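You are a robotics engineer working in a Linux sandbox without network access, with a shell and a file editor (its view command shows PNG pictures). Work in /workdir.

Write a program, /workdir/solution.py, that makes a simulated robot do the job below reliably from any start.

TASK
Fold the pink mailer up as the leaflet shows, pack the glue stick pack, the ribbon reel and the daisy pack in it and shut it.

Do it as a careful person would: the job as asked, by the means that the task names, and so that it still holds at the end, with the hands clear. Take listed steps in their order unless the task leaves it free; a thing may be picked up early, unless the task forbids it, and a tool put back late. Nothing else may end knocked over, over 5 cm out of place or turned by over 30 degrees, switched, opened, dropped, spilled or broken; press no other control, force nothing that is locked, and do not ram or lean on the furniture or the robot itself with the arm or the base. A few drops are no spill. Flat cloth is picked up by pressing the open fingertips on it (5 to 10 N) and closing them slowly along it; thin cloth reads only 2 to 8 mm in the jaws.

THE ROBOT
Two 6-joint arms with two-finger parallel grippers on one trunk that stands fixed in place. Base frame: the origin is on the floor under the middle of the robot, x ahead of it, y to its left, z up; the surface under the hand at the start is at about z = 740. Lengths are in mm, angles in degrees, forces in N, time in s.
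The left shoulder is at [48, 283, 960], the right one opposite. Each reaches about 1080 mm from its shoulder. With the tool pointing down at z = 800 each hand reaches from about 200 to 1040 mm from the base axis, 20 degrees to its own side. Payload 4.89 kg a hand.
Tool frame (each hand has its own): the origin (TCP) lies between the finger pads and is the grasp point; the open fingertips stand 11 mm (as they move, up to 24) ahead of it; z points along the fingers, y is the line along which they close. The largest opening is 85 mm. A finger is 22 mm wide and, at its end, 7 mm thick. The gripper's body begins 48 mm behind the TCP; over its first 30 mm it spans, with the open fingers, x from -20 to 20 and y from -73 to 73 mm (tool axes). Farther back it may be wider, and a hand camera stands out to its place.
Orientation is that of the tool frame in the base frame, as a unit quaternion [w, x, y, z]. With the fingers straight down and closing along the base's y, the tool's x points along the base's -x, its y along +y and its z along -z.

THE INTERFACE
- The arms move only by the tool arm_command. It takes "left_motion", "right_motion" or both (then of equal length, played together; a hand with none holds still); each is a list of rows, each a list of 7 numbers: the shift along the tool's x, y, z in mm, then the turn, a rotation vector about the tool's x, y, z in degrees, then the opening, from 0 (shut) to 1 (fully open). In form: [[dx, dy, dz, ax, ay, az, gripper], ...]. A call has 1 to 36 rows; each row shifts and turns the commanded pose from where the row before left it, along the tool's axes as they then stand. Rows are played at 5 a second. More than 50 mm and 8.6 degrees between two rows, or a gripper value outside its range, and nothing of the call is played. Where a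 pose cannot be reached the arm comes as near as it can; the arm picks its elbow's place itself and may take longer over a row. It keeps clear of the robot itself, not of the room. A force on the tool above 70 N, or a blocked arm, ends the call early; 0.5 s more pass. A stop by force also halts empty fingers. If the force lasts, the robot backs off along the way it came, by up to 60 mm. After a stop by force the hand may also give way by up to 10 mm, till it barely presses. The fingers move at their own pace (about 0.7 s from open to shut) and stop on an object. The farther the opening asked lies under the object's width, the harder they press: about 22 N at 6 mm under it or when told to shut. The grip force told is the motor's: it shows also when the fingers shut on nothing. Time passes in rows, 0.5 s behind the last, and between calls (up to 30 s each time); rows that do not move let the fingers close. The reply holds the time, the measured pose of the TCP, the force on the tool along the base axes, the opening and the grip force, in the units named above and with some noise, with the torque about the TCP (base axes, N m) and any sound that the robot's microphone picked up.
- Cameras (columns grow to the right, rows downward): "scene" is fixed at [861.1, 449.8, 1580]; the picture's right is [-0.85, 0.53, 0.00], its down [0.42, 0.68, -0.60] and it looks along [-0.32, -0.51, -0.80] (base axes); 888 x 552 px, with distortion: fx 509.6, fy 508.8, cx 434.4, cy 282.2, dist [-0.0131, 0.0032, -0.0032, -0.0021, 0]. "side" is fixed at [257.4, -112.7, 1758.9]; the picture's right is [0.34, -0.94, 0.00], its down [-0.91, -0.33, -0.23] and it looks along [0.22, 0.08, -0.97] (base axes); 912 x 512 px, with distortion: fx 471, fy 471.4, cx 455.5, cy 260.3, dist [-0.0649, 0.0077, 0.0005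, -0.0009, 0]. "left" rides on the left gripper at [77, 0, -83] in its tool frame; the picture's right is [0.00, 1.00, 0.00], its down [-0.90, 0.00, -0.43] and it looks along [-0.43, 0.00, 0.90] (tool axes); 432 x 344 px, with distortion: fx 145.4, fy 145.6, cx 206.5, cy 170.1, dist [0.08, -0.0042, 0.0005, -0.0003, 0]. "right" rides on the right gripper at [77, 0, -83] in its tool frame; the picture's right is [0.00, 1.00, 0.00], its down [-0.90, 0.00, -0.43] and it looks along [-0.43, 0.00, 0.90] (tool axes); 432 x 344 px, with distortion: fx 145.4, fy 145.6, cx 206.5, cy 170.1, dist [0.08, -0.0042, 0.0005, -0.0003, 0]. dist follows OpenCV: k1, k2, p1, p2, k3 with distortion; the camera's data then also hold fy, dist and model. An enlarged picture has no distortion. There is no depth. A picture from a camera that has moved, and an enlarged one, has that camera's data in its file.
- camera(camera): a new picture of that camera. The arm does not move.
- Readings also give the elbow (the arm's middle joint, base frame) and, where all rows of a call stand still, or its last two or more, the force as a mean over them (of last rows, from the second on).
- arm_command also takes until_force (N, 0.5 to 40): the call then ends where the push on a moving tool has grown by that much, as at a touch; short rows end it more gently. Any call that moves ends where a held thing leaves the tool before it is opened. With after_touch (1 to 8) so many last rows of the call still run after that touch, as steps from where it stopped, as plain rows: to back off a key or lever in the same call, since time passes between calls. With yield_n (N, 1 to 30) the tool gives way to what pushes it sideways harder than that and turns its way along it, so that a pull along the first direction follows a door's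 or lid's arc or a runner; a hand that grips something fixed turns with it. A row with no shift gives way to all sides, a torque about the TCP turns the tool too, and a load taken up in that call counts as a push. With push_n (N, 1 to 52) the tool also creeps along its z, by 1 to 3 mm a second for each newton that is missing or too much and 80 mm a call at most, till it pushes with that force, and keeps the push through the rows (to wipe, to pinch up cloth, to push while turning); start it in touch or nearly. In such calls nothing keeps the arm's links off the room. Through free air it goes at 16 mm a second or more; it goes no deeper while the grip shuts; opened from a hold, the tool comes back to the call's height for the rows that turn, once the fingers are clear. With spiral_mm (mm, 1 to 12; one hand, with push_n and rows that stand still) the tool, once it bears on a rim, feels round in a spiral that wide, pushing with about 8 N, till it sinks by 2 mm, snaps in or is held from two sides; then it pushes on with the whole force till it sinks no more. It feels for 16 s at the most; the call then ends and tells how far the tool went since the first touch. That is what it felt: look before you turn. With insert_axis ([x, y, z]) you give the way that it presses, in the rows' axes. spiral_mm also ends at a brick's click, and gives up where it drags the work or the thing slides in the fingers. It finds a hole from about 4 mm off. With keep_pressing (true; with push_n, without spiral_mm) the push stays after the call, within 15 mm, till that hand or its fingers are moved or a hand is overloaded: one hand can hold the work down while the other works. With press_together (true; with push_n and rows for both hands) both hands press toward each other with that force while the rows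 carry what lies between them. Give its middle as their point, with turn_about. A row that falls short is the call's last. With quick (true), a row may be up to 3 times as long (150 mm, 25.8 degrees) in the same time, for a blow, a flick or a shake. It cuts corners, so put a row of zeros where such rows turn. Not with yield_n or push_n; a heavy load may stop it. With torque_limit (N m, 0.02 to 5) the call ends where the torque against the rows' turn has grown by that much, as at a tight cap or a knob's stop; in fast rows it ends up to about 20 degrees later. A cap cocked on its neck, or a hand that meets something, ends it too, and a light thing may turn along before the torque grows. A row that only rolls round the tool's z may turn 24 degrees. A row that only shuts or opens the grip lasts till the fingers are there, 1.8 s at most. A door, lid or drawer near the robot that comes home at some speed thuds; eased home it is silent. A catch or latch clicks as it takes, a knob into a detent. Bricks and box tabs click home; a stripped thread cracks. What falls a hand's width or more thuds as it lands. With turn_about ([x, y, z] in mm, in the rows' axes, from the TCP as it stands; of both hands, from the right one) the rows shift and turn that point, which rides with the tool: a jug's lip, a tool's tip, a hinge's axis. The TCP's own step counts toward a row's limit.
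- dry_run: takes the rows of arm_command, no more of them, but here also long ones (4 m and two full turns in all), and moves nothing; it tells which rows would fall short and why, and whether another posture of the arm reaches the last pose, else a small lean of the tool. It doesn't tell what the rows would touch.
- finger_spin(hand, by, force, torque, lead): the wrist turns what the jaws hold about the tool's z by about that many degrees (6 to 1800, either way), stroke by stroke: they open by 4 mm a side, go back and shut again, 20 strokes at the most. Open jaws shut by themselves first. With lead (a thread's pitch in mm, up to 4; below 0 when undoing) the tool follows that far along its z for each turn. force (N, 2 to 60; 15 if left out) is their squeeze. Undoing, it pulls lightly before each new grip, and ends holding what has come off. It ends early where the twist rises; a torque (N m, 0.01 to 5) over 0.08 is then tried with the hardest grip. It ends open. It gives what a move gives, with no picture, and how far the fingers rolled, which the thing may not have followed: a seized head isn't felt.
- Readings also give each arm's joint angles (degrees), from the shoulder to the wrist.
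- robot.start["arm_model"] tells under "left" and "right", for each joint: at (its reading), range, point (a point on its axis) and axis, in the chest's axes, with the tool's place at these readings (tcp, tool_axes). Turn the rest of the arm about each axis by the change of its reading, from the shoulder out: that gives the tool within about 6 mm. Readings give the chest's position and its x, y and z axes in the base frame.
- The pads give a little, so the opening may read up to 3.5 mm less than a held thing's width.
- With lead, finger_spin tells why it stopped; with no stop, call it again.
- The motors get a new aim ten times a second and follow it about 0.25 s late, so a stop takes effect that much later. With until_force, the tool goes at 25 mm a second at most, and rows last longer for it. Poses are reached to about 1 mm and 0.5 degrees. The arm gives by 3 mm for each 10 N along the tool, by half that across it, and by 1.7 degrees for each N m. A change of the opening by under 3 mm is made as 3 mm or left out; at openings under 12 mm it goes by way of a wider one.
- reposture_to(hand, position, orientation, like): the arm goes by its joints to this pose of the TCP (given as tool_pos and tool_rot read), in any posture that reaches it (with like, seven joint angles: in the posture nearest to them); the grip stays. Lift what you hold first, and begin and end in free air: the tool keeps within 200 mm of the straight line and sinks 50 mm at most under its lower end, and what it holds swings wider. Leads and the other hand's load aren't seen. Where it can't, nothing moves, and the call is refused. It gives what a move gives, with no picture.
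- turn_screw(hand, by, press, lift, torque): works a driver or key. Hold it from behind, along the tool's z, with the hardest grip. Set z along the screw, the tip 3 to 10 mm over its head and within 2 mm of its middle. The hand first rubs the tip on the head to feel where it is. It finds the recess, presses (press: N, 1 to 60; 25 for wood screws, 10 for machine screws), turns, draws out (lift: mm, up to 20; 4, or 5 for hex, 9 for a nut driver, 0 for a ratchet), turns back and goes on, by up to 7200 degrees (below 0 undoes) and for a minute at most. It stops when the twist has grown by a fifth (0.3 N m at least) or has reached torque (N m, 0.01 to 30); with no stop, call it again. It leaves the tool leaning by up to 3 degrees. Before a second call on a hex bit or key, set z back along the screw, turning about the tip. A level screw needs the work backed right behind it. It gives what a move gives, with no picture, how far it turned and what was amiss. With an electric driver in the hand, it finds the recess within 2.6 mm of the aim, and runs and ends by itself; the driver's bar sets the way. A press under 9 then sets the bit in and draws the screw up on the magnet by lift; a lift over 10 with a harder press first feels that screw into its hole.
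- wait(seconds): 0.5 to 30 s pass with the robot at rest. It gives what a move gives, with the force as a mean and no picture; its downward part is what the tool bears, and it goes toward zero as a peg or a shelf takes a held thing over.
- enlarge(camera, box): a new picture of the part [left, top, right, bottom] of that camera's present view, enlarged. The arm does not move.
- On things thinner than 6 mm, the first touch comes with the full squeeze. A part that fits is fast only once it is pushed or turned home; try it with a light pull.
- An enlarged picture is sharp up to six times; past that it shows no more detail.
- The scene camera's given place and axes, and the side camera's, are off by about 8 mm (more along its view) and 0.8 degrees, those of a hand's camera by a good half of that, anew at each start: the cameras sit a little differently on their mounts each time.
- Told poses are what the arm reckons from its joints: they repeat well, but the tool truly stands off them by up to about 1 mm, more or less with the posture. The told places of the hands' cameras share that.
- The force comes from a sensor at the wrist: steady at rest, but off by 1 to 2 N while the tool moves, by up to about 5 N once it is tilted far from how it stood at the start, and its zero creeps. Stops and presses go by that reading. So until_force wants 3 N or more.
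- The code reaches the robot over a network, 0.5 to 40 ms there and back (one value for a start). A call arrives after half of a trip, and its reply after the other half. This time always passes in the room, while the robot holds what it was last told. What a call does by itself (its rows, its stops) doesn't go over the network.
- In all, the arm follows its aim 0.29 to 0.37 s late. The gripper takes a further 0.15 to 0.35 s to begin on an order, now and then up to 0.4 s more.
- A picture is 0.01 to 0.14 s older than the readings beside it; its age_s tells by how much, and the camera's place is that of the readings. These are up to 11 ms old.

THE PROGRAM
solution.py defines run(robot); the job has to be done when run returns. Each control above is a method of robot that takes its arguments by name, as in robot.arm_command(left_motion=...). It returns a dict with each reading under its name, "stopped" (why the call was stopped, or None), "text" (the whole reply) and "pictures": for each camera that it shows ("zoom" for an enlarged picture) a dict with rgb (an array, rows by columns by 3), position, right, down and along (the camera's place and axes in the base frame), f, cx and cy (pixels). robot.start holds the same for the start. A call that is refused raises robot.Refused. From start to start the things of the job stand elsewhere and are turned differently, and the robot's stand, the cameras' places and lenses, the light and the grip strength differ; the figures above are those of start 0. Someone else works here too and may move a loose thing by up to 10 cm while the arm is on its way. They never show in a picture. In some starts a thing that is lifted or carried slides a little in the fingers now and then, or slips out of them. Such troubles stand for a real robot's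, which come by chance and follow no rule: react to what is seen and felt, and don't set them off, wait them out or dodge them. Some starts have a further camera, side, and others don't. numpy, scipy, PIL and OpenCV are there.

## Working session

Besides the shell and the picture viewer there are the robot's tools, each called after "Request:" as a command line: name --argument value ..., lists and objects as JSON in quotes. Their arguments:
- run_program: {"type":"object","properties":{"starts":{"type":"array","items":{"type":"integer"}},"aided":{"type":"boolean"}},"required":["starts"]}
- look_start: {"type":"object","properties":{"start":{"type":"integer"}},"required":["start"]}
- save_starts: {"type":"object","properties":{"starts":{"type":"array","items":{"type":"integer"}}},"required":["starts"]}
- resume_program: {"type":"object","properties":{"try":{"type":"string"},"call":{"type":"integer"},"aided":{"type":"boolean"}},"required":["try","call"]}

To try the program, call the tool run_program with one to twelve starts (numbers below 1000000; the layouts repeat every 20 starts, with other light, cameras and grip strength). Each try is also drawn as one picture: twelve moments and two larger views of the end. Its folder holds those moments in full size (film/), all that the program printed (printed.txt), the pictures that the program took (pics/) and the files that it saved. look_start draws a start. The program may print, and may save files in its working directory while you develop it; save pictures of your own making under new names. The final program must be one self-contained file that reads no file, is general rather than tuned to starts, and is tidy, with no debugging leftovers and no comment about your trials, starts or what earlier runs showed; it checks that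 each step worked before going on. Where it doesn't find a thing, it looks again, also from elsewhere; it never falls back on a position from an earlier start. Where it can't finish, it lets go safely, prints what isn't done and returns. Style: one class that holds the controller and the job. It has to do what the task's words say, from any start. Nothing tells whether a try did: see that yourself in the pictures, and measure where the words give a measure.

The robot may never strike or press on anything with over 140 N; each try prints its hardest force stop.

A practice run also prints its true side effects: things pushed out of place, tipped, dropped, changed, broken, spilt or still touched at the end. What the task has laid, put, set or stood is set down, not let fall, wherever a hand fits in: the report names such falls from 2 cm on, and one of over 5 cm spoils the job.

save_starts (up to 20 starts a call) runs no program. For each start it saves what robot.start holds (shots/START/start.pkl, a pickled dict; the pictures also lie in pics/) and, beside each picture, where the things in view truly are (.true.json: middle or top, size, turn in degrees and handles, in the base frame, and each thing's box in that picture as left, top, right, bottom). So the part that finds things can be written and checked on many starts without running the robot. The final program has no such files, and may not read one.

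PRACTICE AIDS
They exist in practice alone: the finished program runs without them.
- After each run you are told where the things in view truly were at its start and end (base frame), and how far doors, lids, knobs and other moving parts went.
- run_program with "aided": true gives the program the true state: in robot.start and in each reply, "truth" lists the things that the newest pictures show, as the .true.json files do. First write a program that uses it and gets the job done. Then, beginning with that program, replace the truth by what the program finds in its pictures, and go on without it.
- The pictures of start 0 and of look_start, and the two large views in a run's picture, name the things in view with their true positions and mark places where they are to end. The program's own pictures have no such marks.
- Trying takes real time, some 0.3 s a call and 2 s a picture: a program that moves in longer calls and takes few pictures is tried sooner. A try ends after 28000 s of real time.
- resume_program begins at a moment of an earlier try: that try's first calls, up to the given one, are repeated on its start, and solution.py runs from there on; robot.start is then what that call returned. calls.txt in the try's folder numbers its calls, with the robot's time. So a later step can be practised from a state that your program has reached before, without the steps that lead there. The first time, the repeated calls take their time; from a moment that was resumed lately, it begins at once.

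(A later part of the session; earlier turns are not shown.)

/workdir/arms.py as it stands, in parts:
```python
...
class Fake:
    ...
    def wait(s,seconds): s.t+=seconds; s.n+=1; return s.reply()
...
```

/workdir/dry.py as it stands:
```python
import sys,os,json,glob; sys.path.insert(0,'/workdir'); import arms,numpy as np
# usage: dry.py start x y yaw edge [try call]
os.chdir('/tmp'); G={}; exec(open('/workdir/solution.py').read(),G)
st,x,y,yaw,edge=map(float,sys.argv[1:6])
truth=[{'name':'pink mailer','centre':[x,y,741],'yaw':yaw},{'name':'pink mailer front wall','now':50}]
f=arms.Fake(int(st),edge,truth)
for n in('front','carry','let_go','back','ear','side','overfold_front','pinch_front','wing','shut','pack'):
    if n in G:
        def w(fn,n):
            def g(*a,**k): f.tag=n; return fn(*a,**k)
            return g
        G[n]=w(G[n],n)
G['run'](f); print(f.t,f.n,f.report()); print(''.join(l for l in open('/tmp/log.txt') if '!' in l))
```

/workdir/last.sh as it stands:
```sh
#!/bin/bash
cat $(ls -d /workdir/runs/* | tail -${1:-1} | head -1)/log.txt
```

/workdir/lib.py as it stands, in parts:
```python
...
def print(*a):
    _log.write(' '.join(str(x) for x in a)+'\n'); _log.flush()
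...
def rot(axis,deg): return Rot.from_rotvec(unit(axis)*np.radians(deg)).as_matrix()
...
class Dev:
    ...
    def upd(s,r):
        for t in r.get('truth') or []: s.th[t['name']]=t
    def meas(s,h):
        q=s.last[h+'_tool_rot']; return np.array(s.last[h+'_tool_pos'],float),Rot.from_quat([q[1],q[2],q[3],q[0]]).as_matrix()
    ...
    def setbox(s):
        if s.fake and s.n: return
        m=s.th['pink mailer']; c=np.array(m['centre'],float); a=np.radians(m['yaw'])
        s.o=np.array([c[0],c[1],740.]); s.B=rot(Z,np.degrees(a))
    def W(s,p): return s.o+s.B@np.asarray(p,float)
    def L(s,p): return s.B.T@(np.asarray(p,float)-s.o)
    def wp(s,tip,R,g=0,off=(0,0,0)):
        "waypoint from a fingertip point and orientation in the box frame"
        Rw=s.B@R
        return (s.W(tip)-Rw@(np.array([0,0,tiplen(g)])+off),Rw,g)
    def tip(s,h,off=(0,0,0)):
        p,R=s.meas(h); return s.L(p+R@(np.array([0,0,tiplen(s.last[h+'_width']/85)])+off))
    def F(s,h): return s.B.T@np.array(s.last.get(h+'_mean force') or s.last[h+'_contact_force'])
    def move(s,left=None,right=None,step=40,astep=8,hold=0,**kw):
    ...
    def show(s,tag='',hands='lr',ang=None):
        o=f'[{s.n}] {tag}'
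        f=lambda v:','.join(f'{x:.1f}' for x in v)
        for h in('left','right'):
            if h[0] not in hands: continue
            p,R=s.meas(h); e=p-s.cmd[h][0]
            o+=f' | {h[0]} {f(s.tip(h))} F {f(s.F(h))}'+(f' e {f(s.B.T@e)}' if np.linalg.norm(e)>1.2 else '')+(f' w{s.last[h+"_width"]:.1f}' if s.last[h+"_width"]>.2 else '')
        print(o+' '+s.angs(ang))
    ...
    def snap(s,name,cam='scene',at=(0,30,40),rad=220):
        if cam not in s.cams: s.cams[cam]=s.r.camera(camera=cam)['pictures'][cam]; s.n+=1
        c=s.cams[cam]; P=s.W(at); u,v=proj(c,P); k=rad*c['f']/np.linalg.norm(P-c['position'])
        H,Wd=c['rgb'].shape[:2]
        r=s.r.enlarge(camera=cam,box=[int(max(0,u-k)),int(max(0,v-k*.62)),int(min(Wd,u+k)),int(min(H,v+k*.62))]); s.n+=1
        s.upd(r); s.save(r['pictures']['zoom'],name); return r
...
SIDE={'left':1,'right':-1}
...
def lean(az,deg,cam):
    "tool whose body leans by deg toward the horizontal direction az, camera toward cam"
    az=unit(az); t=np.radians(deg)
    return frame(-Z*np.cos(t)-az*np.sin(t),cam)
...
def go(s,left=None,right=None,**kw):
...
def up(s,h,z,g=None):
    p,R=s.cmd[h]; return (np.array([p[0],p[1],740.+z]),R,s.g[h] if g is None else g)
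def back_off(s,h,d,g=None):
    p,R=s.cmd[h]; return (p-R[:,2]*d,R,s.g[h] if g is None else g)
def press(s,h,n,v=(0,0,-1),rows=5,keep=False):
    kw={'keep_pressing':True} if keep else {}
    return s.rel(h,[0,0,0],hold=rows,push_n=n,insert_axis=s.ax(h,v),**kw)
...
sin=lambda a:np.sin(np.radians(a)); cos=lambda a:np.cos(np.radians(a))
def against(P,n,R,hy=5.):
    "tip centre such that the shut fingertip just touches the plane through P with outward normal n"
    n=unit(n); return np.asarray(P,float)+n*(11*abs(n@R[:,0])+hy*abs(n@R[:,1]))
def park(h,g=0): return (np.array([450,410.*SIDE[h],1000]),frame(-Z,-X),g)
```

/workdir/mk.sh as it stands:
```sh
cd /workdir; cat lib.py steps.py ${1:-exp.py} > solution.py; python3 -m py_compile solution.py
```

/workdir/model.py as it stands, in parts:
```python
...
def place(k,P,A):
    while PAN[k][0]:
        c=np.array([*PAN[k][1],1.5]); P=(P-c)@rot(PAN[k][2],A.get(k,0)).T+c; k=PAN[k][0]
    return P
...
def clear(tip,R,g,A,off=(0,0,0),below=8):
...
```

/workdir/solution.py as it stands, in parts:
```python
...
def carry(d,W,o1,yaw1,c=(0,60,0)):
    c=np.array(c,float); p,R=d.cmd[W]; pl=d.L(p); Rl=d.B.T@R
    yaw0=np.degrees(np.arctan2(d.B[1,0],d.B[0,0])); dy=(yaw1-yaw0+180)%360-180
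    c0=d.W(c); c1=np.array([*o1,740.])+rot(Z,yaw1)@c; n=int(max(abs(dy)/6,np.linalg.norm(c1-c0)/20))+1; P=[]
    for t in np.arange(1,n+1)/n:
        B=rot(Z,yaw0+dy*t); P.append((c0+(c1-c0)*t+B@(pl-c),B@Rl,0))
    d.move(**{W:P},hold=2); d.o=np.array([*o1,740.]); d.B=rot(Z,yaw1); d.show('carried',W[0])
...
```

View /workdir/start0/pics/000_scene.png

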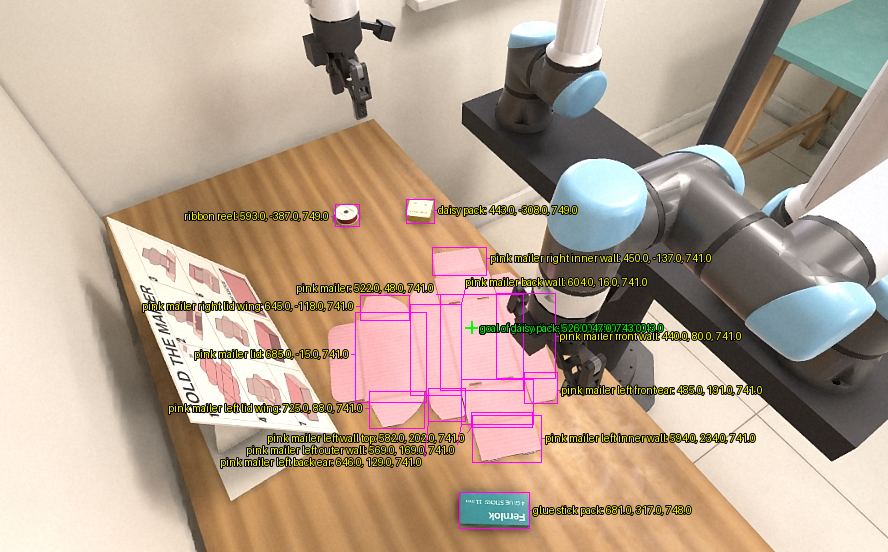

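View /workdir/v/blank_rect.png

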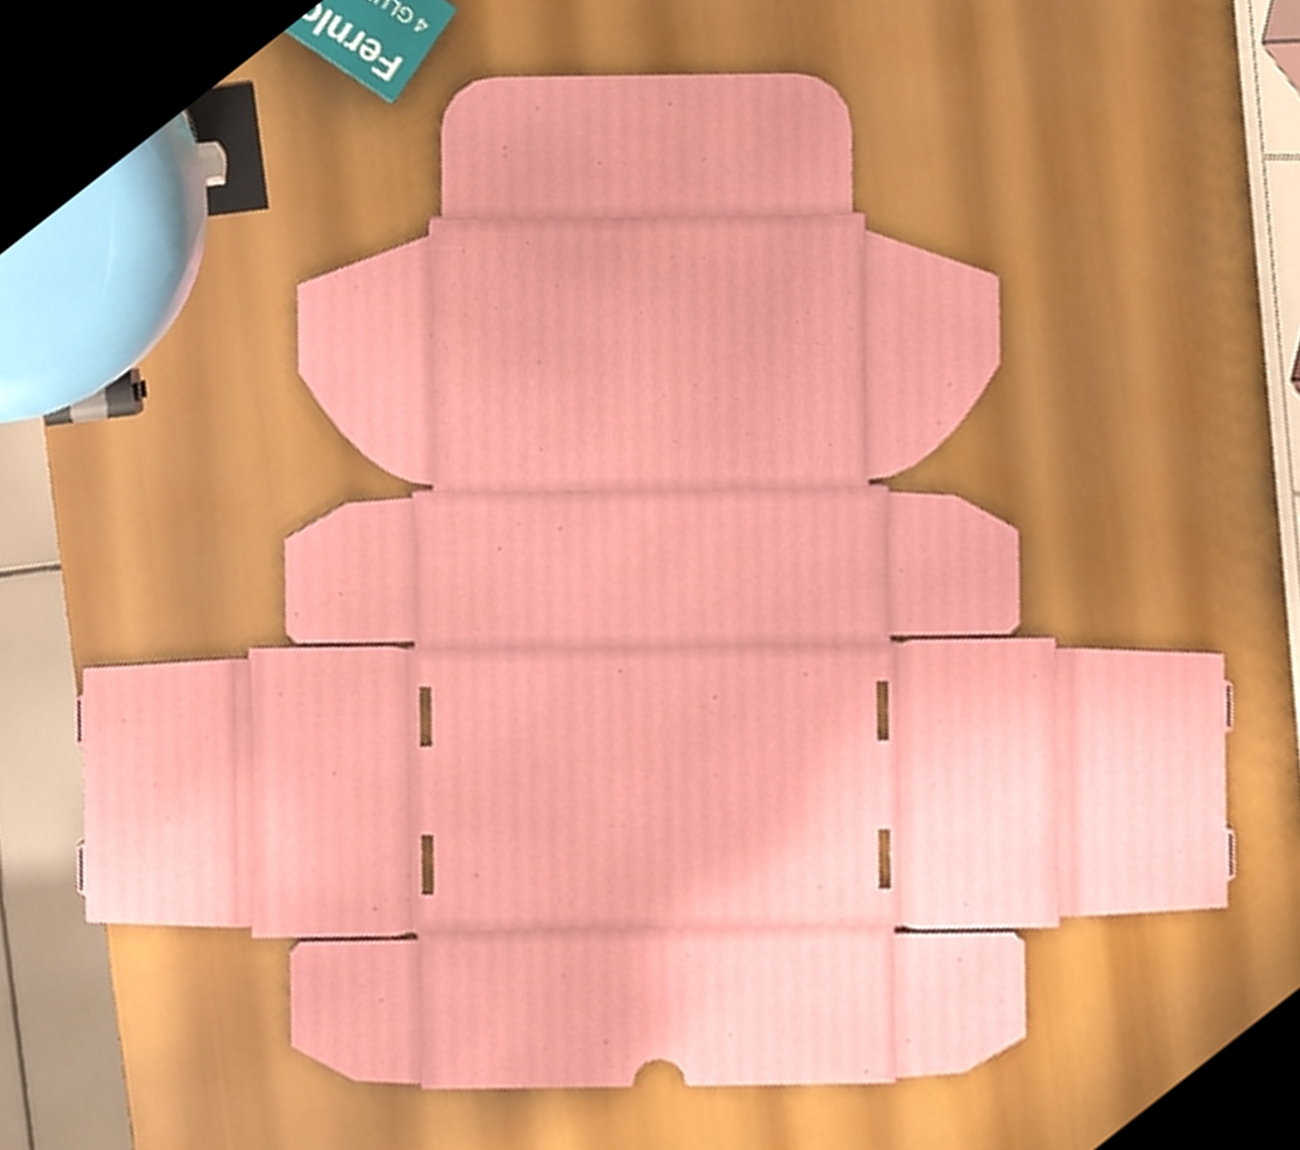

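```bash
cd /workdir && ls runs pics | head -80; cat runs/023*/log.txt; echo; cat runs/024*/log.txt; echo; cat runs/018*/log.txt
```

```text
pics:

runs:
002_start5
003_start7
004_start14
005_start14
006_start14
007_start14
008_start11
009_start12
010_start14
011_start14
012_start14
014_start11
014_start31
014_start51
015_start14
016_start14
017_start14
018_start14
019_start14
020_start14
021_start14
022_start14
023_start14
024_start14
[5] table | l -1.7,305.9,-0.2 F -0.5,0.4,2.3 | r 0.5,-38.1,10.1 F -3.2,-5.5,22.4 e -0.7,-2.7,6.5 w85.5 box 1,1,1,0d,0 FW=43
[7] edge | l -1.1,300.9,-0.1 F -0.6,1.4,2.1 box 1,1,1,0d,0 FW=43
[8] edge | l -1.5,298.0,-0.1 F -0.2,2.2,2.3 box 1,1,1,0d,0 FW=43
[9] edge | l -1.4,298.0,-0.1 F -0.8,5.8,2.9 e -0.2,1.3,1.0 box 1,1,1,0d,0 FW=43
[10]  | l -0.4,291.1,42.2 F 1.2,3.3,-1.3 box 1,1,1,0d,0 BW=6 FW=43 L=8 TF=2
[11]  | l 0.0,263.0,72.2 F 2.7,5.8,0.6 e 0.0,1.9,1.2 box 1,1,1,0d,0 FW=43 L=16 TF=41
ABORT BW 0.5

[3] tilted | r 28.4,-84.0,34.6 F -0.6,-1.9,0.3 w2.8 box 0,-1,14,0d,2 FW=32
[  0. 256.   3.]
[4] under | l -0.8,266.9,15.8 F 1.6,1.1,-1.6 box 0,-1,14,0d,2 FW=32
[8] let go | r 27.9,-132.6,72.3 F -1.1,-2.3,0.6 w26.0 box 0,-1,2,0d,0 FW=43
[12] held | l -1.2,267.0,16.1 F 0.6,0.4,-1.3 e -1.2,-0.1,-0.4 | r 0.3,-39.3,10.0 F -3.3,-5.7,23.1 e -0.7,-2.9,6.6 w85.5 box 0,-1,1,0d,0 FW=43
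[13]  | l -0.9,254.3,68.6 F 1.5,-0.3,-1.9 box 0,-1,1,0d,0 FW=43
ABORT BW -0.0

[4] table | l -27.8,-136.3,-0.3 F -1.0,-0.0,2.2 | r -0.2,31.6,6.2 F 3.2,1.6,41.3 e 0.5,1.5,9.4 w85.5 box 0,0,1,0d,0 
[5] edge | l -27.9,-129.5,0.0 F -0.1,-16.4,5.4 e -0.0,-3.6,1.7 | r -0.2,31.7,6.2 F 2.9,2.6,40.4 e 0.5,1.6,9.4 w85.5 box -0,1,1,0d,0 
[6] 25 | l -28.8,-124.0,24.1 F -1.5,-18.3,1.9 e -0.8,-4.3,-0.4 box -1,1,1,-1d,0 FW=23
[7] 50 | l -28.5,-106.9,48.2 F -4.8,-14.6,10.8 e -0.5,-2.9,3.6 box -1,1,1,-1d,0 FW=50
[8] out | l -28.3,-131.5,10.1 F -0.8,-0.1,0.3 box -1,1,1,-1d,0 FW=21
[9] 54 | l -27.6,-106.3,36.0 F -1.1,-8.3,3.8 e 0.4,-2.6,0.3 box -1,1,1,-1d,0 FW=51
[10] up | l -27.7,-60.5,41.1 F 0.6,-5.0,-0.7 e 0.4,-1.3,-1.1 box -1,1,1,-1d,0 FW=100
[11] rest | l -28.1,-115.8,41.8 F -0.4,0.1,-0.6 box -1,1,1,-1d,0 FW=48
[13] pre | l -27.6,-36.8,37.6 F -0.7,-7.3,4.4 e 0.3,-0.6,1.5 w47.2 box -1,1,1,-1d,0 FW=85
   resync left [ 0.3  0.7 -1.5]
[14] pinch | l -27.8,-55.6,34.4 F -1.8,1.4,-0.6 w3.2 box -1,1,2,-1d,0 FW=89
[16] free | l -27.7,-55.4,35.1 F -0.2,-0.6,1.4 w2.8 box -1,1,2,0d,0 FW=89
[17] carried | l -27.7,-55.6,35.3 F 0.0,0.2,0.7 w3.2 box -1,1,2,0d,0 FW=89
   resync left [-0.8  1.2 -0.7]
[19] let go | l -1.2,361.3,185.3 F -0.1,0.1,-0.1 | r 1.2,-219.0,248.9 F -0.6,-0.1,0.2 e 1.2,1.0,-0.2 w85.2 box -1,24,2,-1d,0 FW=49
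[23] table | l -0.0,302.5,-0.3 F -0.6,0.1,2.2 | r 1.1,1.3,7.0 F -3.1,-6.4,23.2 e -0.8,-2.3,5.9 w85.5 box 0,0,1,0d,0 FW=49
[24] edge | l 0.2,297.2,-0.2 F -0.1,3.2,2.6 box 0,0,1,0d,0 FW=49
[25]  | l 0.2,289.5,41.1 F 0.7,7.3,0.0 e 0.1,1.7,0.7 box 0,0,1,0d,0 BW=5 FW=49 L=8 TF=3
[26]  | l -0.5,262.2,53.0 F 1.3,2.1,-1.7 box 0,-2,1,0d,0 BW=12 FW=48 L=10 TF=3
[27]  | l -0.5,198.3,125.5 F 2.0,4.0,0.4 e -0.6,0.5,1.7 box 1,-2,1,0d,0 BW=29 FW=48 L=23 TF=3
[28]  | l -1.9,108.8,181.5 F 0.3,1.7,-1.6 box 1,-2,1,0d,0 BW=60 FW=48 L=25 TF=1
[29]  | l 0.2,39.3,184.0 F 1.1,2.1,-0.8 box 1,-2,1,0d,0 BW=83 FW=48 L=23 TF=1
[31] rest | l 0.8,236.9,121.6 F 1.2,-0.1,-1.8 box 1,-2,1,0d,0 BW=35 FW=48 L=10 TF=1
[33] outside | l 25.6,130.0,42.2 F 1.6,0.7,-1.8 | r 25.2,-110.3,38.4 F 0.0,-2.3,2.0 box -8,-8,3,-1d,2 BW=34 FW=29 L=10 TF=1
[34] 85 | l 25.9,69.0,44.6 F 1.7,1.5,-2.2 | r 25.3,-69.3,43.9 F -0.5,-2.5,0.2 box -12,-49,7,-2d,5 BW=37 FW=37 L=10 TF=1
[35] 115 | l 25.9,41.3,42.4 F 1.5,0.9,-1.6 | r 25.5,-41.3,42.9 F -0.2,-2.8,1.1 box -16,-66,7,-2d,6 BW=39 FW=37 L=10 TF=1
[36] 130 | l 25.7,30.4,36.8 F 1.4,1.3,-1.3 | r 25.2,-30.5,36.4 F -0.7,-3.5,0.4 box -19,-54,11,0d,9 BW=42 FW=34 L=7 TF=1
[37] 140 | l 26.0,25.8,32.9 F 1.4,1.6,-1.5 | r 25.6,-26.1,33.0 F -0.1,-3.8,1.5 box -20,-50,14,0d,12 BW=41 FW=36 L=7 TF=1
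[38] 145 | l 25.9,23.7,31.2 F 1.0,1.1,-1.5 | r 25.4,-24.3,31.3 F -0.1,-4.0,0.9 box -19,-48,15,0d,14 BW=40 FW=37 L=7 TF=1
[40] rest 0 t=94.2 box -19,-48,4,-1d,2 BW=39 FW=37 L=8 TF=1
[41] held | l 26.1,24.1,30.9 F 1.1,1.8,-1.3 e 1.1,0.6,-0.2 | r 25.3,-23.7,31.1 F -0.4,-3.9,0.9 box -27,-48,15,0d,13 BW=41 FW=39 L=7 TF=1
[42] rest 5 t=104.3 box -26,-50,4,-1d,2 BW=39 FW=39 L=8 TF=1
[43] held | l 26.1,23.9,30.9 F 1.5,1.0,-1.5 e 1.1,0.4,-0.2 | r 25.2,-23.5,31.8 F 0.5,-4.2,1.5 box -35,-49,14,0d,13 BW=41 FW=41 L=7 TF=1
[44] rest 10 t=119.5 box -33,-51,3,-2d,2 BW=39 FW=41 L=8 TF=1
[45] held | l 26.1,23.3,31.3 F 1.4,1.6,-1.1 e 1.2,-0.2,0.3 | r 25.2,-23.6,31.4 F -0.2,-4.1,2.3 box -45,-51,14,1d,13 BW=42 FW=43 L=8 TF=1
[46] rest 20 t=144.6 box -42,-56,2,-3d,1 BW=39 FW=43 L=8 TF=1
[46] later box -42,-56,2,-3d,1 BW=39 FW=43 L=9 TF=1
165.2 312.3459928035736
```

```bash
cd /workdir && cp steps.py old_steps.py && cat > steps.py <<'EOF'
def find_edge(d,h,v,n):
    p,R=d.meas(h); d.move(**{h:(p+Z*.6,R,0)})
    for k in range(4):
        d.press(h,n,v,rows=6); d.show('edge',h[0])
        if -d.F(h)@v>.7*n or d.fake: return
def need(d,name,lo,hi=999):
    if d.fake: return
    v=[t['now'] for n,t in d.th.items() if ''.join(w[0] for w in n[12:].split()).upper()==name][0]
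    if not lo<=v<=hi: print('ABORT',name,v); d.snap('fail',rad=300); raise SystemExit
def turn_path(d,h,o1,yaw1,c,g,da=6,ds=25):
    c=np.array(c,float); p,R=d.cmd[h]; pl=d.L(p); Rl=d.B.T@R
    yaw0=np.degrees(np.arctan2(d.B[1,0],d.B[0,0])); dy=(yaw1-yaw0+180)%360-180
    c0=d.W(c); c1=np.array([*o1,740.])+rot(Z,yaw1)@c; n=int(max(abs(dy)/da,np.linalg.norm(c1-c0)/ds))+1; P=[]
    for t in np.arange(1,n+1)/n:
        B=rot(Z,yaw0+dy*t); P.append((c0+(c1-c0)*t+B@(pl-c),B@Rl,g))
    d.o=np.array([*o1,740.]); d.B=rot(Z,yaw1); return P
def drag(d,h,o1,yaw1):
    R=lean(Y,0,Y)
    d.go(**{h:[d.wp([0,40,120],R,1),d.wp([0,40,30],R,1)]}); d.move(**{h:d.wp([0,40,4],R,1)})
    d.press(h,10,rows=3); d.show('on',h[0])
    d.move(**{h:turn_path(d,h,o1,yaw1,(0,40,0),1)},push_n=10); d.show('dragged',h[0])
    d.move(**{h:d.up(h,70)})
def front(d,A,B):
    m=-SIDE[A]; RH=lean(Y,28,Y); R=lean(Y,1,-Y); off=np.array([-11.,0,0]); x=28*m
    d.go(**{A:d.wp([x,-126,70],R,0,off),B:d.wp([0,32,70],RH,1)})
    d.move(**{A:d.wp([x,-125,2],R,0,off),B:d.wp([0,32,8],RH,1)},hold=1)
    d.press(B,40,(0,-.3,-1),keep=True); d.press(A,3,rows=4); d.show('table')
    find_edge(d,A,Y,17)
    t=d.tip(A,off); y0=t[1]+119.4; z0=t[2]
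    def arc(a,dl,sl=0): return d.wp([x,y0-56.5-(62.9-dl)*cos(a),z0+(62.9-dl)*sin(a)-sl],R,0,off)
    d.move(**{A:[arc(a,4.5) for a in(3,7,11,15,20,25,30,35,40,45,50)]},hold=1); d.show('50',A[0])
    d.move(**{A:[d.wp([x,-123,44],R,0,off),d.wp([x,-123,9],R,0,off)]},step=15); d.show('out',A[0]); need(d,'FW',12)
    d.move(**{A:[arc(a,0,15) for a in(22,30,38,46,54)]+[d.wp([x,y,z],R,0,off) for y,z in((-78,40),(-60,42))]},step=10,hold=1); d.show('up',A[0])
    d.move(**{A:[d.wp([x,-110,42],R,0,off),d.wp([x,-110,90],R,0,off)]},step=25)
    d.move(**{B:d.wp([0,50,60],RH,1)}); d.show('front','')
def back(d,A,B):
    m=-SIDE[A]; RH=lean(X*m,6,X*m); x=45*m; off=np.array([-11.,0,0]); R=lean(-Y,1,Y)
    d.go(**{A:[d.wp([200*m,-40,90],RH,1),d.wp([200*m,0,40],RH,1)],B:[d.wp([x,293,60],R,0,off),d.wp([x,293,30],R,0,off)]})
    d.move(**{A:d.wp([200*m,0,4],RH,1),B:d.wp([x,292,2],R,0,off)},hold=1)
    d.press(A,35,keep=True); d.press(B,3,rows=4); d.show('table')
    find_edge(d,B,-Y,10); y0=d.tip(B,off)[1]-286
    d.move(**{B:[d.wp([x,y0+y,z],R,0,off) for y,z in((283,8),(282.5,18),(281,30),(277,42),(268,56),(252,72))]},step=12,hold=1); d.show('lift',B[0])
    RL=lambda t:lean(Y,t,-Y); up=np.array([11.,0,0])
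    d.move(**{B:d.wp([x,300,60],R,0,off)},step=25); d.show('rest','')
    d.go(**{B:[d.wp([x,305,60],RL(55),0,up),d.wp([x,300,21],RL(55),0,up)]})
    arc=lambda a,r,t:d.wp([x,56.5+r*cos(a),r*sin(a)],RL(t),0,up)
    def on(a,r,t):
        n=np.array([0,sin(a),-cos(a)]); return d.wp(against(np.array([x,56.5+r*cos(a),1.5+r*sin(a)])+1.5*n,n,RL(t)),RL(t),0)
    for seg in [[d.wp([x,272,21],RL(55),0,up),arc(10,208,55)],[arc(20,202,55),arc(30,202,55)],[arc(42,200,55),arc(54,198,55)],[arc(66,190,55),on(73,150,55),on(80,110,55)],[on(86,75,52),on(92,52,50)],[on(105,50,45),on(120,50,35)],[on(135,50,25),on(150,50,20)],[on(160,50,15),on(168,50,15)]]:
        d.move(**{B:seg},step=15,astep=6,hold=1); d.show('',B[0])
    d.snap('b1',at=(0,0,80),rad=300); need(d,'BW',140)
    for w in(0,6):
        if w: d.move(**{B:[on(100,50,45),on(120,50,35),on(135,50,25),on(150,50,20),on(168,50,15)]},step=15); d.last=d.r.wait(seconds=w); d.upd(d.last); d.show('held',B[0])
        d.move(**{B:[on(150,50,20),on(135,50,25),on(120,50,35),on(100,50,45),on(70,50,50)]},step=15,hold=1); d.show(f'rest {w} t={d.last["t"]}','')
    d.last=d.r.wait(seconds=6); d.upd(d.last); d.show('later','')
EOF
cat > exp.py <<'EOF'
def run(robot):
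    d=Dev(robot); d.setbox()
    d.go(right=park('right'))
    drag(d,'left',(590,-70),0); d.setbox(); print(d.o)
    front(d,'right','left'); back(d,'right','left')
    print(d.last['t'],time.time()-d.t0)
EOF
./mk.sh; sed -i "s/for n in('front',/for n in('drag','hand_over','front',/" dry.py; python3 dry.py 14 551 -69 -92 410
```

```text
87.30000000000001 40 back:arms=42 w3/w2 #34
```

Request:
run_program --starts '[14]' --aided true

```text
start 14: the program ran to its end; ended at 43 s after 20 calls; force stops 0; side effects: none; picture: runs/025_start14/film.png
truly, at the start (base frame, mm): pink mailer middle [551.0, -69.0, 741.0], turned -92.0 degrees; glue stick pack middle [592.0, 287.0, 748.0], turned 16.0 degrees; pink mailer inside top [555.0, -69.0, 743.0], turned -92.0 degrees; ribbon reel middle [499.0, -401.0, 749.0], turned 79.0 degrees; daisy pack middle [617.0, -387.0, 749.0], turned 105.0 degrees; pink mailer left back ear middle [643.0, 48.0, 741.0], turned to 0.0 degrees (shut 90.0, open 0.0); pink mailer left outer wall middle [557.0, 61.0, 741.0], turned to -0.0 degrees (shut 90.0, open 0.0); pink mailer left wall top middle [558.0, 96.0, 741.0], turned to 0.0 degrees (shut 90.0, open 0.0); pink mailer left lid wing middle [731.0, 34.0, 741.0], turned to 0.0 degrees (shut 90.0, open 0.0); pink mailer left inner wall middle [560.0, 130.0, 741.0], turned to 0.0 degrees (shut 90.0, open 0.0); pink mailer back wall middle [640.0, -72.0, 741.0], turned to -0.0 degrees (shut 90.0, open 0.0); pink mailer right inner wall middle [543.0, -268.0, 741.0], turned to 0.0 degrees (shut 90.0, open 0.0); pink mailer lid middle [726.0, -76.0, 741.0], turned to -0.0 degrees (shut 90.0, open 0.0); pink mailer right wall top middle [545.0, -234.0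, 741.0], turned to 0.0 degrees (shut 90.0, open 0.0); pink mailer left front ear middle [470.0, 55.0, 741.0], turned to -0.0 degrees (shut 90.0, open 0.0); pink mailer right outer wall middle [546.0, -199.0, 741.0], turned to -0.0 degrees (shut 90.0, open 0.0)
truly, at the end (base frame, mm): pink mailer middle [553.0, -65.0, 742.0], turned -91.0 degrees; glue stick pack middle [592.0, 287.0, 748.0], turned 16.0 degrees; pink mailer inside top [557.0, -65.0, 743.0], turned -91.0 degrees; ribbon reel middle [499.0, -401.0, 749.0], turned 79.0 degrees; daisy pack middle [617.0, -387.0, 749.0], turned 105.0 degrees; pink mailer tuck flap middle [811.0, -70.0, 742.0], turned to -0.0 degrees (shut 90.0, open 0.0); pink mailer right front ear middle [472.0, -184.0, 762.0], turned to 0.0 degrees (shut 90.0, open 0.0); pink mailer lid middle [728.0, -68.0, 742.0], turned to 0.0 degrees (shut 90.0, open 0.0); pink mailer front wall middle [474.0, -64.0, 762.0], turned to 42.1 degrees (shut 90.0, open 0.0); pink mailer right lid wing middle [726.0, -179.0, 742.0], turned to 0.0 degrees (shut 90.0, open 0.0); pink mailer right outer wall middle [551.0, -195.0, 742.0], turned to 0.0 degrees (shut 90.0, open 0.0); pink mailer right wall top middle [550.0, -230.0, 742.0], turned to -0.0 degrees (shut 90.0, open 0.0); pink mailer back wall middle [642.0, -67.0, 741.0], turned to 0.0 degrees (shut 90.0, open 0.0); pink mailer left lid wing middle [730.0, 42.0, 742.0], turned to 0.1 degrees (shut 90.0, open 0.0); leaflet middle [976.0, -151.0, 873.0], turned -85.0 degrees; pink mailer right inner wall middle [550.0, -265.0, 742.0], turned to -0.0 degrees (shut 90.0, open 0.0)
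truly, parts that move: pink mailer left back ear turns from 90 (shut) to 0 (open) degrees: 0 at the start, 0 to 0.1 on the way, 0.1 at the end; pink mailer left outer wall turns from 90 (shut) to 0 (open) degrees: -0 at the start, -0 to -0 on the way, 0 at the end; pink mailer left wall top turns from 90 (shut) to 0 (open) degrees: 0 at the start, 0 to 0 on the way, -0 at the end; pink mailer left lid wing turns from 90 (shut) to 0 (open) degrees: 0 at the start, 0 to 0.1 on the way, 0.1 at the end; pink mailer left inner wall turns from 90 (shut) to 0 (open) degrees: 0 at the start, 0 to 0 on the way, -0 at the end; pink mailer back wall turns from 90 (shut) to 0 (open) degrees: -0 at the start, -0 to -0 on the way, 0 at the end; pink mailer right inner wall turns from 90 (shut) to 0 (open) degrees: 0 at the start, 0 to 0 on the way, -0 at the end; pink mailer lid turns from 90 (shut) to 0 (open) degrees: -0 at the start, -0 to -0 on the way, 0 at the end
```

```bash
cd /workdir && ./last.sh
```

```text
[4] on | l 0.2,39.7,2.4 F -1.9,-2.3,8.9 e -0.4,-0.5,2.9 w85.5 box 0,0,1,0d,0 
[5] dragged | l 1.7,39.0,2.0 F 0.8,-2.0,8.6 e 0.2,-0.4,2.8 w87.5 box -37,5,1,-91d,0 
   * {'stopped in row 2 (left hand)': 'the held thing left the tool; the commanded pose is now the measured one'}
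   stopped: stopped in row 2 (left hand): the held thing left the tool; the commanded pose is now the measured one
[553. -65. 740.]
[10] table | l 0.5,31.5,6.8 F -5.1,0.8,41.3 e -0.8,1.6,9.3 w85.5 | r 28.0,-137.2,-0.2 F -0.4,-0.5,1.0 box 0,0,1,0d,0 
[12] edge | r 28.4,-130.5,-0.1 F 1.3,-11.7,5.9 e 0.3,-2.6,1.9 box 0,0,1,0d,0 
[13] edge | r 28.4,-130.4,-0.1 F 2.1,-17.3,7.3 e 0.5,-3.8,2.3 box 0,0,1,0d,0 
[14] 50 | r 28.5,-108.7,48.0 F 2.2,-14.3,10.2 e 0.6,-3.8,3.5 box 0,0,1,0d,0 FW=50
[15] out | r 28.0,-132.8,10.2 F 0.1,-0.4,0.9 box 0,0,1,0d,0 FW=21
[16] up | r 28.0,-72.2,42.3 F -1.1,-4.0,0.8 box 0,0,1,0d,0 FW=87
[18] front box 0,0,2,0d,0 FW=42
   * {'left hand out of reach, approached as far as the arm can': 'row 5 (row 5: joint 3 at its end (1 is at the shoulder); short by 23.0 mm and 2.0 degrees)'}
```

```bash
cd /workdir && cat > exp.py <<'EOF'
def run(robot):
    d=Dev(robot); d.setbox(); d.g['right']=.3
    back(d,'right','left')
    print(d.last['t'],time.time()-d.t0)
EOF
./mk.sh; tail -12 runs/022*/calls.txt | cut -c1-150; cat runs/022*/log.txt | head -30
```

```text
38 89.5 s wait
39 91.8 s arm_command
40 93.9 s arm_command
41 104.4 s wait
42 106.7 s arm_command
43 108.8 s arm_command
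44 129.4 s wait
45 131.7 s arm_command
46 133.8 s arm_command
47 164.3 s wait
48 166.6 s arm_command
49 187.2 s wait
[4] table | l 0.7,32.1,6.7 F -3.4,1.2,41.5 e -0.7,1.5,9.0 w85.5 | r 28.1,-136.1,-0.3 F 0.2,-0.0,1.6 box 0,0,1,0d,0 
[5] edge | l 0.7,32.1,6.7 F -3.3,2.1,40.7 e -0.7,1.5,9.0 w85.5 | r 28.2,-130.4,0.1 F 2.4,-16.4,7.8 e 0.5,-3.6,2.5 box -0,1,1,0d,0 
[6] 25 | r 29.0,-124.7,24.9 F 1.8,-16.1,1.6 e 1.0,-4.1,0.3 box -0,1,1,0d,0 FW=23
[7] 50 | r 28.5,-105.3,46.2 F -0.1,-6.8,2.0 e 0.7,-0.4,1.5 box -0,1,1,0d,0 FW=54
[8] out | r 28.3,-131.2,10.2 F -0.1,-0.2,0.5 box -0,1,1,0d,0 FW=23
[9] 54 | r 28.2,-107.3,36.5 F 0.4,-6.9,3.0 e 0.1,-2.8,0.7 box -0,1,1,0d,0 FW=51
[10] up | r 27.7,-72.0,42.8 F -0.2,-3.2,0.8 box -0,1,1,0d,0 FW=87
[12] pre | r 27.9,-57.2,34.2 F -0.7,-3.2,0.3 e -0.1,-1.3,0.1 w39.2 box -0,1,1,0d,0 FW=71
[13] pinch | r 28.0,-56.5,34.3 F -0.6,-0.3,0.3 w3.2 box -0,1,1,0d,0 FW=89
   resync left [-1.   2.6 -0.8]
[16] carried | r 28.6,-56.2,34.5 F -0.7,-0.2,1.5 w2.8 box 0,0,2,0d,0 FW=89
[19] let go | r 28.1,-120.0,82.7 F -0.1,-1.7,0.5 w26.0 box 0,0,2,0d,0 FW=51
[24] table | l -1.9,305.7,-0.3 F -0.5,0.3,2.7 | r 0.1,-38.2,10.0 F -3.7,-5.8,23.2 e -0.8,-3.0,6.7 w85.5 box 0,1,1,0d,0 FW=43
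[25] edge | l -1.2,299.3,0.1 F 0.3,2.6,4.0 e 0.1,0.6,1.3 box 1,1,1,0d,0 FW=43
[26]  | l -0.2,290.8,42.3 F 0.8,0.2,-0.8 box 1,1,1,0d,0 FW=43 RLW=1 TF=1
[27]  | l -0.3,262.7,70.4 F 1.4,-0.1,-1.5 box 1,1,1,0d,0 FW=43 LLW=1 RLW=1 TF=1
[28]  | l -0.5,222.7,131.8 F 1.4,0.6,-1.8 box 1,1,1,0d,0 FW=43 LLW=1 RLW=1 TF=1
[29]  | l 0.5,151.5,182.1 F 1.3,0.9,-1.3 box 1,1,1,0d,0 FW=43 LLW=1 RLW=1 TF=1
[30]  | l -0.0,88.5,107.8 F 0.8,0.1,-1.0 box 1,1,1,0d,0 FW=43 LLW=1 RLW=1 TF=1
[31]  | l 0.4,66.8,51.7 F 0.6,0.6,-1.3 box 1,1,1,0d,0 FW=43 LLW=1 RLW=1 TF=1
[32]  | l 0.5,40.8,41.5 F 0.7,0.5,-0.8 box 1,1,1,0d,0 FW=43 LLW=1 RLW=1 TF=1
[33]  | l 0.5,27.0,31.3 F 0.7,0.5,-0.8 box 1,1,1,0d,0 FW=43 LLW=1 RLW=1 TF=1
[34]  | l 0.1,24.9,28.5 F 1.0,0.1,-1.0 box 1,1,1,0d,0 FW=43 LLW=1 RLW=1 TF=1
[36] rest 0 t=81.8 | l 0.1,88.9,35.4 F 0.9,0.2,-0.9 e 0.1,0.8,-1.1 box 1,1,1,0d,0 FW=43 LLW=1 RLW=1 TF=1
[37] held | l 0.2,26.1,29.5 F 1.3,0.3,-1.2 | r 0.5,-37.6,10.1 F -3.1,-3.8,22.5 e -0.4,-2.4,6.8 w85.5 box 1,1,1,0d,0 FW=43 LLW=1 RLW=1 TF=1
[38] rest 5 t=91.8 | l 0.4,89.0,35.9 F 1.1,-0.3,-1.4 box 1,1,1,0d,0 FW=42 LLW=1 RLW=1 TF=1
[39] held | l 0.4,25.7,29.4 F 0.8,0.9,-1.0 | r 1.0,-37.6,10.1 F -3.4,-2.3,22.8 e 0.1,-2.4,6.8 w85.5 box 1,1,1,0d,0 FW=42 LLW=1 RLW=1 TF=1
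[40] rest 10 t=106.7 | l -0.1,89.1,35.5 F 1.1,-0.5,-0.9 e -0.1,1.0,-1.0 box 1,1,1,0d,0 FW=42 LLW=1 RLW=1 TF=1
[41] held | l 0.1,26.4,29.3 F 1.1,0.8,-1.0 e 0.1,1.3,-0.7 | r 1.2,-37.4,9.9 F -3.0,-2.2,22.7 e 0.3,-2.2,6.6 w85.5 box 1,1,1,0d,0 FW=42 LLW=1 RLW=1 TF=1
   resync left [-0.2  1.3 -1.1]
```

Request:
resume_program --try "022_start14" --call 19 --aided true

```text
start 14: the program ran to its end; ended at 94 s after 22 calls; force stops 0; side effects: kit box right inner is still touched; picture: runs/026_start14/film.png
truly, at the start (base frame, mm): pink mailer middle [551.0, -69.0, 741.0], turned -92.0 degrees; glue stick pack middle [592.0, 287.0, 748.0], turned 16.0 degrees; pink mailer inside top [555.0, -69.0, 743.0], turned -92.0 degrees; ribbon reel middle [499.0, -401.0, 749.0], turned 79.0 degrees; daisy pack middle [617.0, -387.0, 749.0], turned 105.0 degrees; pink mailer left back ear middle [643.0, 48.0, 741.0], turned to 0.0 degrees (shut 90.0, open 0.0); pink mailer left outer wall middle [557.0, 61.0, 741.0], turned to -0.0 degrees (shut 90.0, open 0.0); pink mailer left wall top middle [558.0, 96.0, 741.0], turned to 0.0 degrees (shut 90.0, open 0.0); pink mailer left lid wing middle [731.0, 34.0, 741.0], turned to 0.0 degrees (shut 90.0, open 0.0); pink mailer left inner wall middle [560.0, 130.0, 741.0], turned to 0.0 degrees (shut 90.0, open 0.0); pink mailer back wall middle [640.0, -72.0, 741.0], turned to -0.0 degrees (shut 90.0, open 0.0); pink mailer right inner wall middle [543.0, -268.0, 741.0], turned to 0.0 degrees (shut 90.0, open 0.0); pink mailer lid middle [726.0, -76.0, 741.0], turned to -0.0 degrees (shut 90.0, open 0.0); pink mailer right wall top middle [545.0, -234.0, 741.0], turned to 0.0 degrees (shut 90.0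, open 0.0); pink mailer left front ear middle [470.0, 55.0, 741.0], turned to -0.0 degrees (shut 90.0, open 0.0); pink mailer right outer wall middle [546.0, -199.0, 741.0], turned to -0.0 degrees (shut 90.0, open 0.0)
truly, at the end (base frame, mm): pink mailer middle [594.0, -98.0, 742.0], turned 2.0 degrees; glue stick pack middle [592.0, 287.0, 748.0], turned 16.0 degrees; pink mailer inside top [593.0, -94.0, 743.0], turned 2.0 degrees; ribbon reel middle [499.0, -401.0, 749.0], turned 79.0 degrees; daisy pack middle [617.0, -387.0, 749.0], turned 105.0 degrees; pink mailer right inner wall middle [793.0, -91.0, 741.0], turned to 0.4 degrees (shut 90.0, open 0.0); pink mailer right wall top middle [758.0, -93.0, 741.0], turned to -0.3 degrees (shut 90.0, open 0.0); pink mailer right outer wall middle [724.0, -94.0, 742.0], turned to -0.0 degrees (shut 90.0, open 0.0); pink mailer back wall middle [591.0, -10.0, 742.0], turned to -0.1 degrees (shut 90.0, open 0.0); pink mailer front wall middle [596.0, -174.0, 766.0], turned to 50.4 degrees (shut 90.0, open 0.0); pink mailer right back ear middle [711.0, -7.0, 742.0], turned to 1.3 degrees (shut 90.0, open 0.0); pink mailer right front ear middle [716.0, -170.0, 765.0], turned to 0.0 degrees (shut 90.0, open 0.0); pink mailer lid middle [588.0, 76.0, 742.0], turned to 0.3 degrees (shut 90.0, open 0.0); pink mailer right lid wing middle [698.0, 80.0, 742.0], turned to 0.1 degrees (shut 90.0, open 0.0); pink mailer left outer wall middle [464.0, -102.0, 742.0], turned to 0.0 degrees (shut 90.0, open 0.0); pink mailer left back ear middle [471.0, -15.0, 742.0], turned to 0.1 degrees (shut 90.0, open 0.0)
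truly, parts that move: pink mailer left back ear turns from 90 (shut) to 0 (open) degrees: 0 at the start, 0 to 0.1 on the way, 0.1 at the end; pink mailer left outer wall turns from 90 (shut) to 0 (open) degrees: -0 at the start, -0 to 0.1 on the way, 0 at the end; pink mailer left wall top turns from 90 (shut) to 0 (open) degrees: 0 at the start, 0 to 0 on the way, -0 at the end; pink mailer left lid wing turns from 90 (shut) to 0 (open) degrees: 0 at the start, 0 to 0.1 on the way, 0.1 at the end; pink mailer left inner wall turns from 90 (shut) to 0 (open) degrees: 0 at the start, 0 to 0 on the way, -0 at the end; pink mailer back wall turns from 90 (shut) to 0 (open) degrees: -0 at the start, -0.1 to -0 on the way, -0.1 at the end; pink mailer right inner wall turns from 90 (shut) to 0 (open) degrees: 0 at the start, 0 to 0.4 on the way, 0.4 at the end; pink mailer lid turns from 90 (shut) to 0 (open) degrees: -0 at the start, -0 to 0.6 on the way, 0.3 at the end
```

```bash
cd /workdir && ./last.sh
```

```text
[5] table | l 43.5,303.1,-0.2 F -0.7,1.1,2.4 | r 200.4,0.9,2.7 F -10.4,-0.8,33.7 e -1.6,-0.3,8.4 w85.5 box 1,0,2,0d,0 FW=51
[7] edge | l 43.1,297.0,-0.0 F -0.1,3.8,3.6 e -0.0,0.8,1.2 box 1,0,2,0d,0 FW=51
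[8] edge | l 43.1,296.8,-0.0 F -2.8,9.2,5.2 e -0.6,2.0,1.7 box 1,0,2,0d,0 FW=51
[9] lift | l 45.5,261.3,72.2 F -0.5,0.6,-0.7 box 4,-9,2,2d,0 FW=51 RBE=1 TF=8
[10] rest box 4,-8,2,2d,0 FW=50 RBE=1 TF=8
[12]  | l 44.1,267.9,26.7 F 1.4,0.8,-2.2 box 4,-8,2,2d,0 FW=50 RBE=1 TF=11
[13]  | l 44.2,237.6,91.9 F 1.2,0.7,-2.5 box 4,-8,2,2d,0 FW=50 RBE=1 TF=11
[14]  | l 44.2,178.6,150.5 F 1.0,0.7,-1.8 box 4,-8,2,2d,0 FW=50 RBE=1 TF=11
[15]  | l 43.6,84.6,107.7 F 1.3,1.1,-1.0 e -1.3,-0.1,-0.5 box 4,-8,2,2d,0 FW=50 RBE=1 TF=11
   resync left [-1.3  0.1 -0.8]
[16]  | l 43.6,63.0,52.9 F 1.2,-0.2,-1.4 box 4,-8,2,2d,0 FW=50 RBE=1 TF=11
[17]  | l 45.4,37.1,47.5 F 0.5,0.7,-1.4 box 4,-8,2,2d,0 FW=50 RBE=1 TF=11
[18]  | l 45.0,14.6,29.4 F 0.4,0.5,-0.6 box 4,-8,2,2d,0 FW=50 RBE=1 TF=11
[19]  | l 44.5,8.2,13.4 F 1.3,0.6,0.3 box 4,-8,2,2d,0 FW=50 RBE=1 TF=11
ABORT BW -0.1
```

```bash
cd /workdir && cat > /tmp/p1.py <<'EOF'
import sys; sys.path.insert(0,'/workdir')
from model import *
import model
k=.022
def inv(M,w): 
    a=M/(k*w); return a if a<10 else (a-5.5)/.45
def shape(th,s):
    M=k*190*(th if th<10 else .45*th+5.5)+27*cos(th+10)
    L=inv(max(0,M*(s-63)/s-11*cos(th+10)),174) if s>63 else -11*cos(th)/3.8
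    T=inv(max(0,M*(s-172.5)/s-1.3),164) if s>172.5 else 0
    return {'BW':th,'L':L,'TF':T,'FW':45}
off=np.array([-11.,0,0])
for th in (10,15,20,25,30,35,40,50,60,70):
  for s in (50,60,75,90,110,130,150,175,200):
    A=shape(th,s); P=place('BW' if s<63 else 'L' if s<172.5 else 'TF',np.array([[45,56.5+s,-.5]]),A)[0]
    ok=None
    for t in (45,50,55,60,65,70):
        c=clear(P,lean(Y,t,Y),0,A,off,below=4)
        c=[x for x in c.split() if not x.startswith(('pad','back')) or 'table' in x]
        if not c: ok=t;break
    if ok: print(th,s,ok,np.round(P[1:]),{a:round(b) for a,b in A.items()}); break
EOF
python3 /tmp/p1.py
```

```text
10 200 45 [248.  57.] {'BW': 10, 'L': 9, 'TF': 2, 'FW': 45}
15 200 45 [240.  80.] {'BW': 15, 'L': 12, 'TF': 3, 'FW': 45}
20 200 45 [227. 102.] {'BW': 20, 'L': 16, 'TF': 3, 'FW': 45}
25 150 70 [183.  81.] {'BW': 25, 'L': 14, 'TF': 0, 'FW': 45}
30 130 65 [162.  77.] {'BW': 30, 'L': 13, 'TF': 0, 'FW': 45}
35 110 70 [143.  69.] {'BW': 35, 'L': 10, 'TF': 0, 'FW': 45}
40 110 65 [135.  78.] {'BW': 40, 'L': 12, 'TF': 0, 'FW': 45}
50 75 60 [106.  58.] {'BW': 50, 'L': 4, 'TF': 0, 'FW': 45}
60 50 55 [83. 44.] {'BW': 60, 'L': -1, 'TF': 0, 'FW': 45}
70 50 45 [75. 48.] {'BW': 70, 'L': -1, 'TF': 0, 'FW': 45}
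```

```bash
cd /workdir && python3 - <<'EOF'
s=open('steps.py').read()
s=s[:s.index('def drag')]+s[s.index('def front'):s.index('def back')]+'''def carry(d,h,o1,yaw1):
    d.move(**{h:turn_path(d,h,o1,yaw1,(0,60,0),0)},hold=2); d.show('carried',h[0])
def swing(d,h,a,dz=0):
    p,R=d.cmd[h]; c=d.W([0,-56.5,1.5]); ax=d.B@-X; n=int(abs(a)/8)+1
    return [(c+rot(ax,a*t)@(p-c)+Z*dz*t,rot(ax,a*t)@R,0) for t in np.linspace(0,1,n+1)[1:]]
def back(d,A,B):
    m=-SIDE[A]; RH=lean(X*m,6,X*m); x=45*m; off=np.array([-11.,0,0]); R=lambda t:lean(Y,t,Y)
    at=lambda y,z,t:d.wp([x,y,z],R(t),0,off)
    p0=d.cmd[A]; down=swing(d,A,-46)[-1]
    d.go(**{B:[at(320,110,50),at(320,27,50)]})
    d.move(**{A:swing(d,A,-64,100)},hold=2); d.show('lifted',A[0]); print(d.L(d.th['pink mailer tuck flap']['centre']) if 'pink mailer tuck flap' in d.th else '')
    d.move(**{B:at(256,27,50)}); d.show('under',B[0])
    d.move(**{A:down},step=20); d.move(**{A:(*down[:2],.3)},hold=2); d.move(**{A:d.back_off(A,60)}); d.show('let go','')
    d.go(**{A:[d.wp([150*m,-110,110],RH,1),d.wp([200*m,0,50],RH,1)]})
    d.move(**{A:d.wp([200*m,0,4],RH,1)},hold=1)
    d.press(A,35,keep=True); d.show('hold',A[0])
    def on(a,r,t):
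        n=np.array([0,sin(a),-cos(a)]); return d.wp(against(np.array([x,56.5+r*cos(a),1.5+r*sin(a)])+1.5*n,n,R(t)),R(t),0)
    for seg in [[at(250,57,52),at(238,82,58)],[at(212,100,64),at(183,92,64)],[at(160,84,64),at(140,77,64)],[at(122,68,62),at(106,58,60)],[at(83,46,55),on(75,50,50),on(92,50,48)],[on(105,50,45),on(120,50,35)],[on(135,50,25),on(150,50,20)],[on(160,50,15),on(168,50,15)]]:
        d.move(**{B:seg},step=15,astep=6,hold=1); d.show('',B[0]); need(d,'BW',8)
    d.snap('b1',at=(0,0,80),rad=300); need(d,'BW',140)
    for w in(0,6):
        if w: d.move(**{B:[on(100,50,45),on(120,50,35),on(135,50,25),on(150,50,20),on(168,50,15)]},step=15); d.last=d.r.wait(seconds=w); d.upd(d.last); d.show('held',B[0])
        d.move(**{B:[on(150,50,20),on(135,50,25),on(120,50,35),on(100,50,45),on(70,50,50)]},step=15,hold=1); d.show(f'rest {w} t={d.last["t"]}','')
    d.last=d.r.wait(seconds=6); d.upd(d.last); d.show('later','')
'''
open('steps.py','w').write(s)
EOF
cat > exp.py <<'EOF'
def run(robot):
    d=Dev(robot); d.setbox(); d.g['right']=0
    back(d,'right','left')
    print(d.last['t'],time.time()-d.t0)
EOF
./mk.sh
```

```text
(no output)
```

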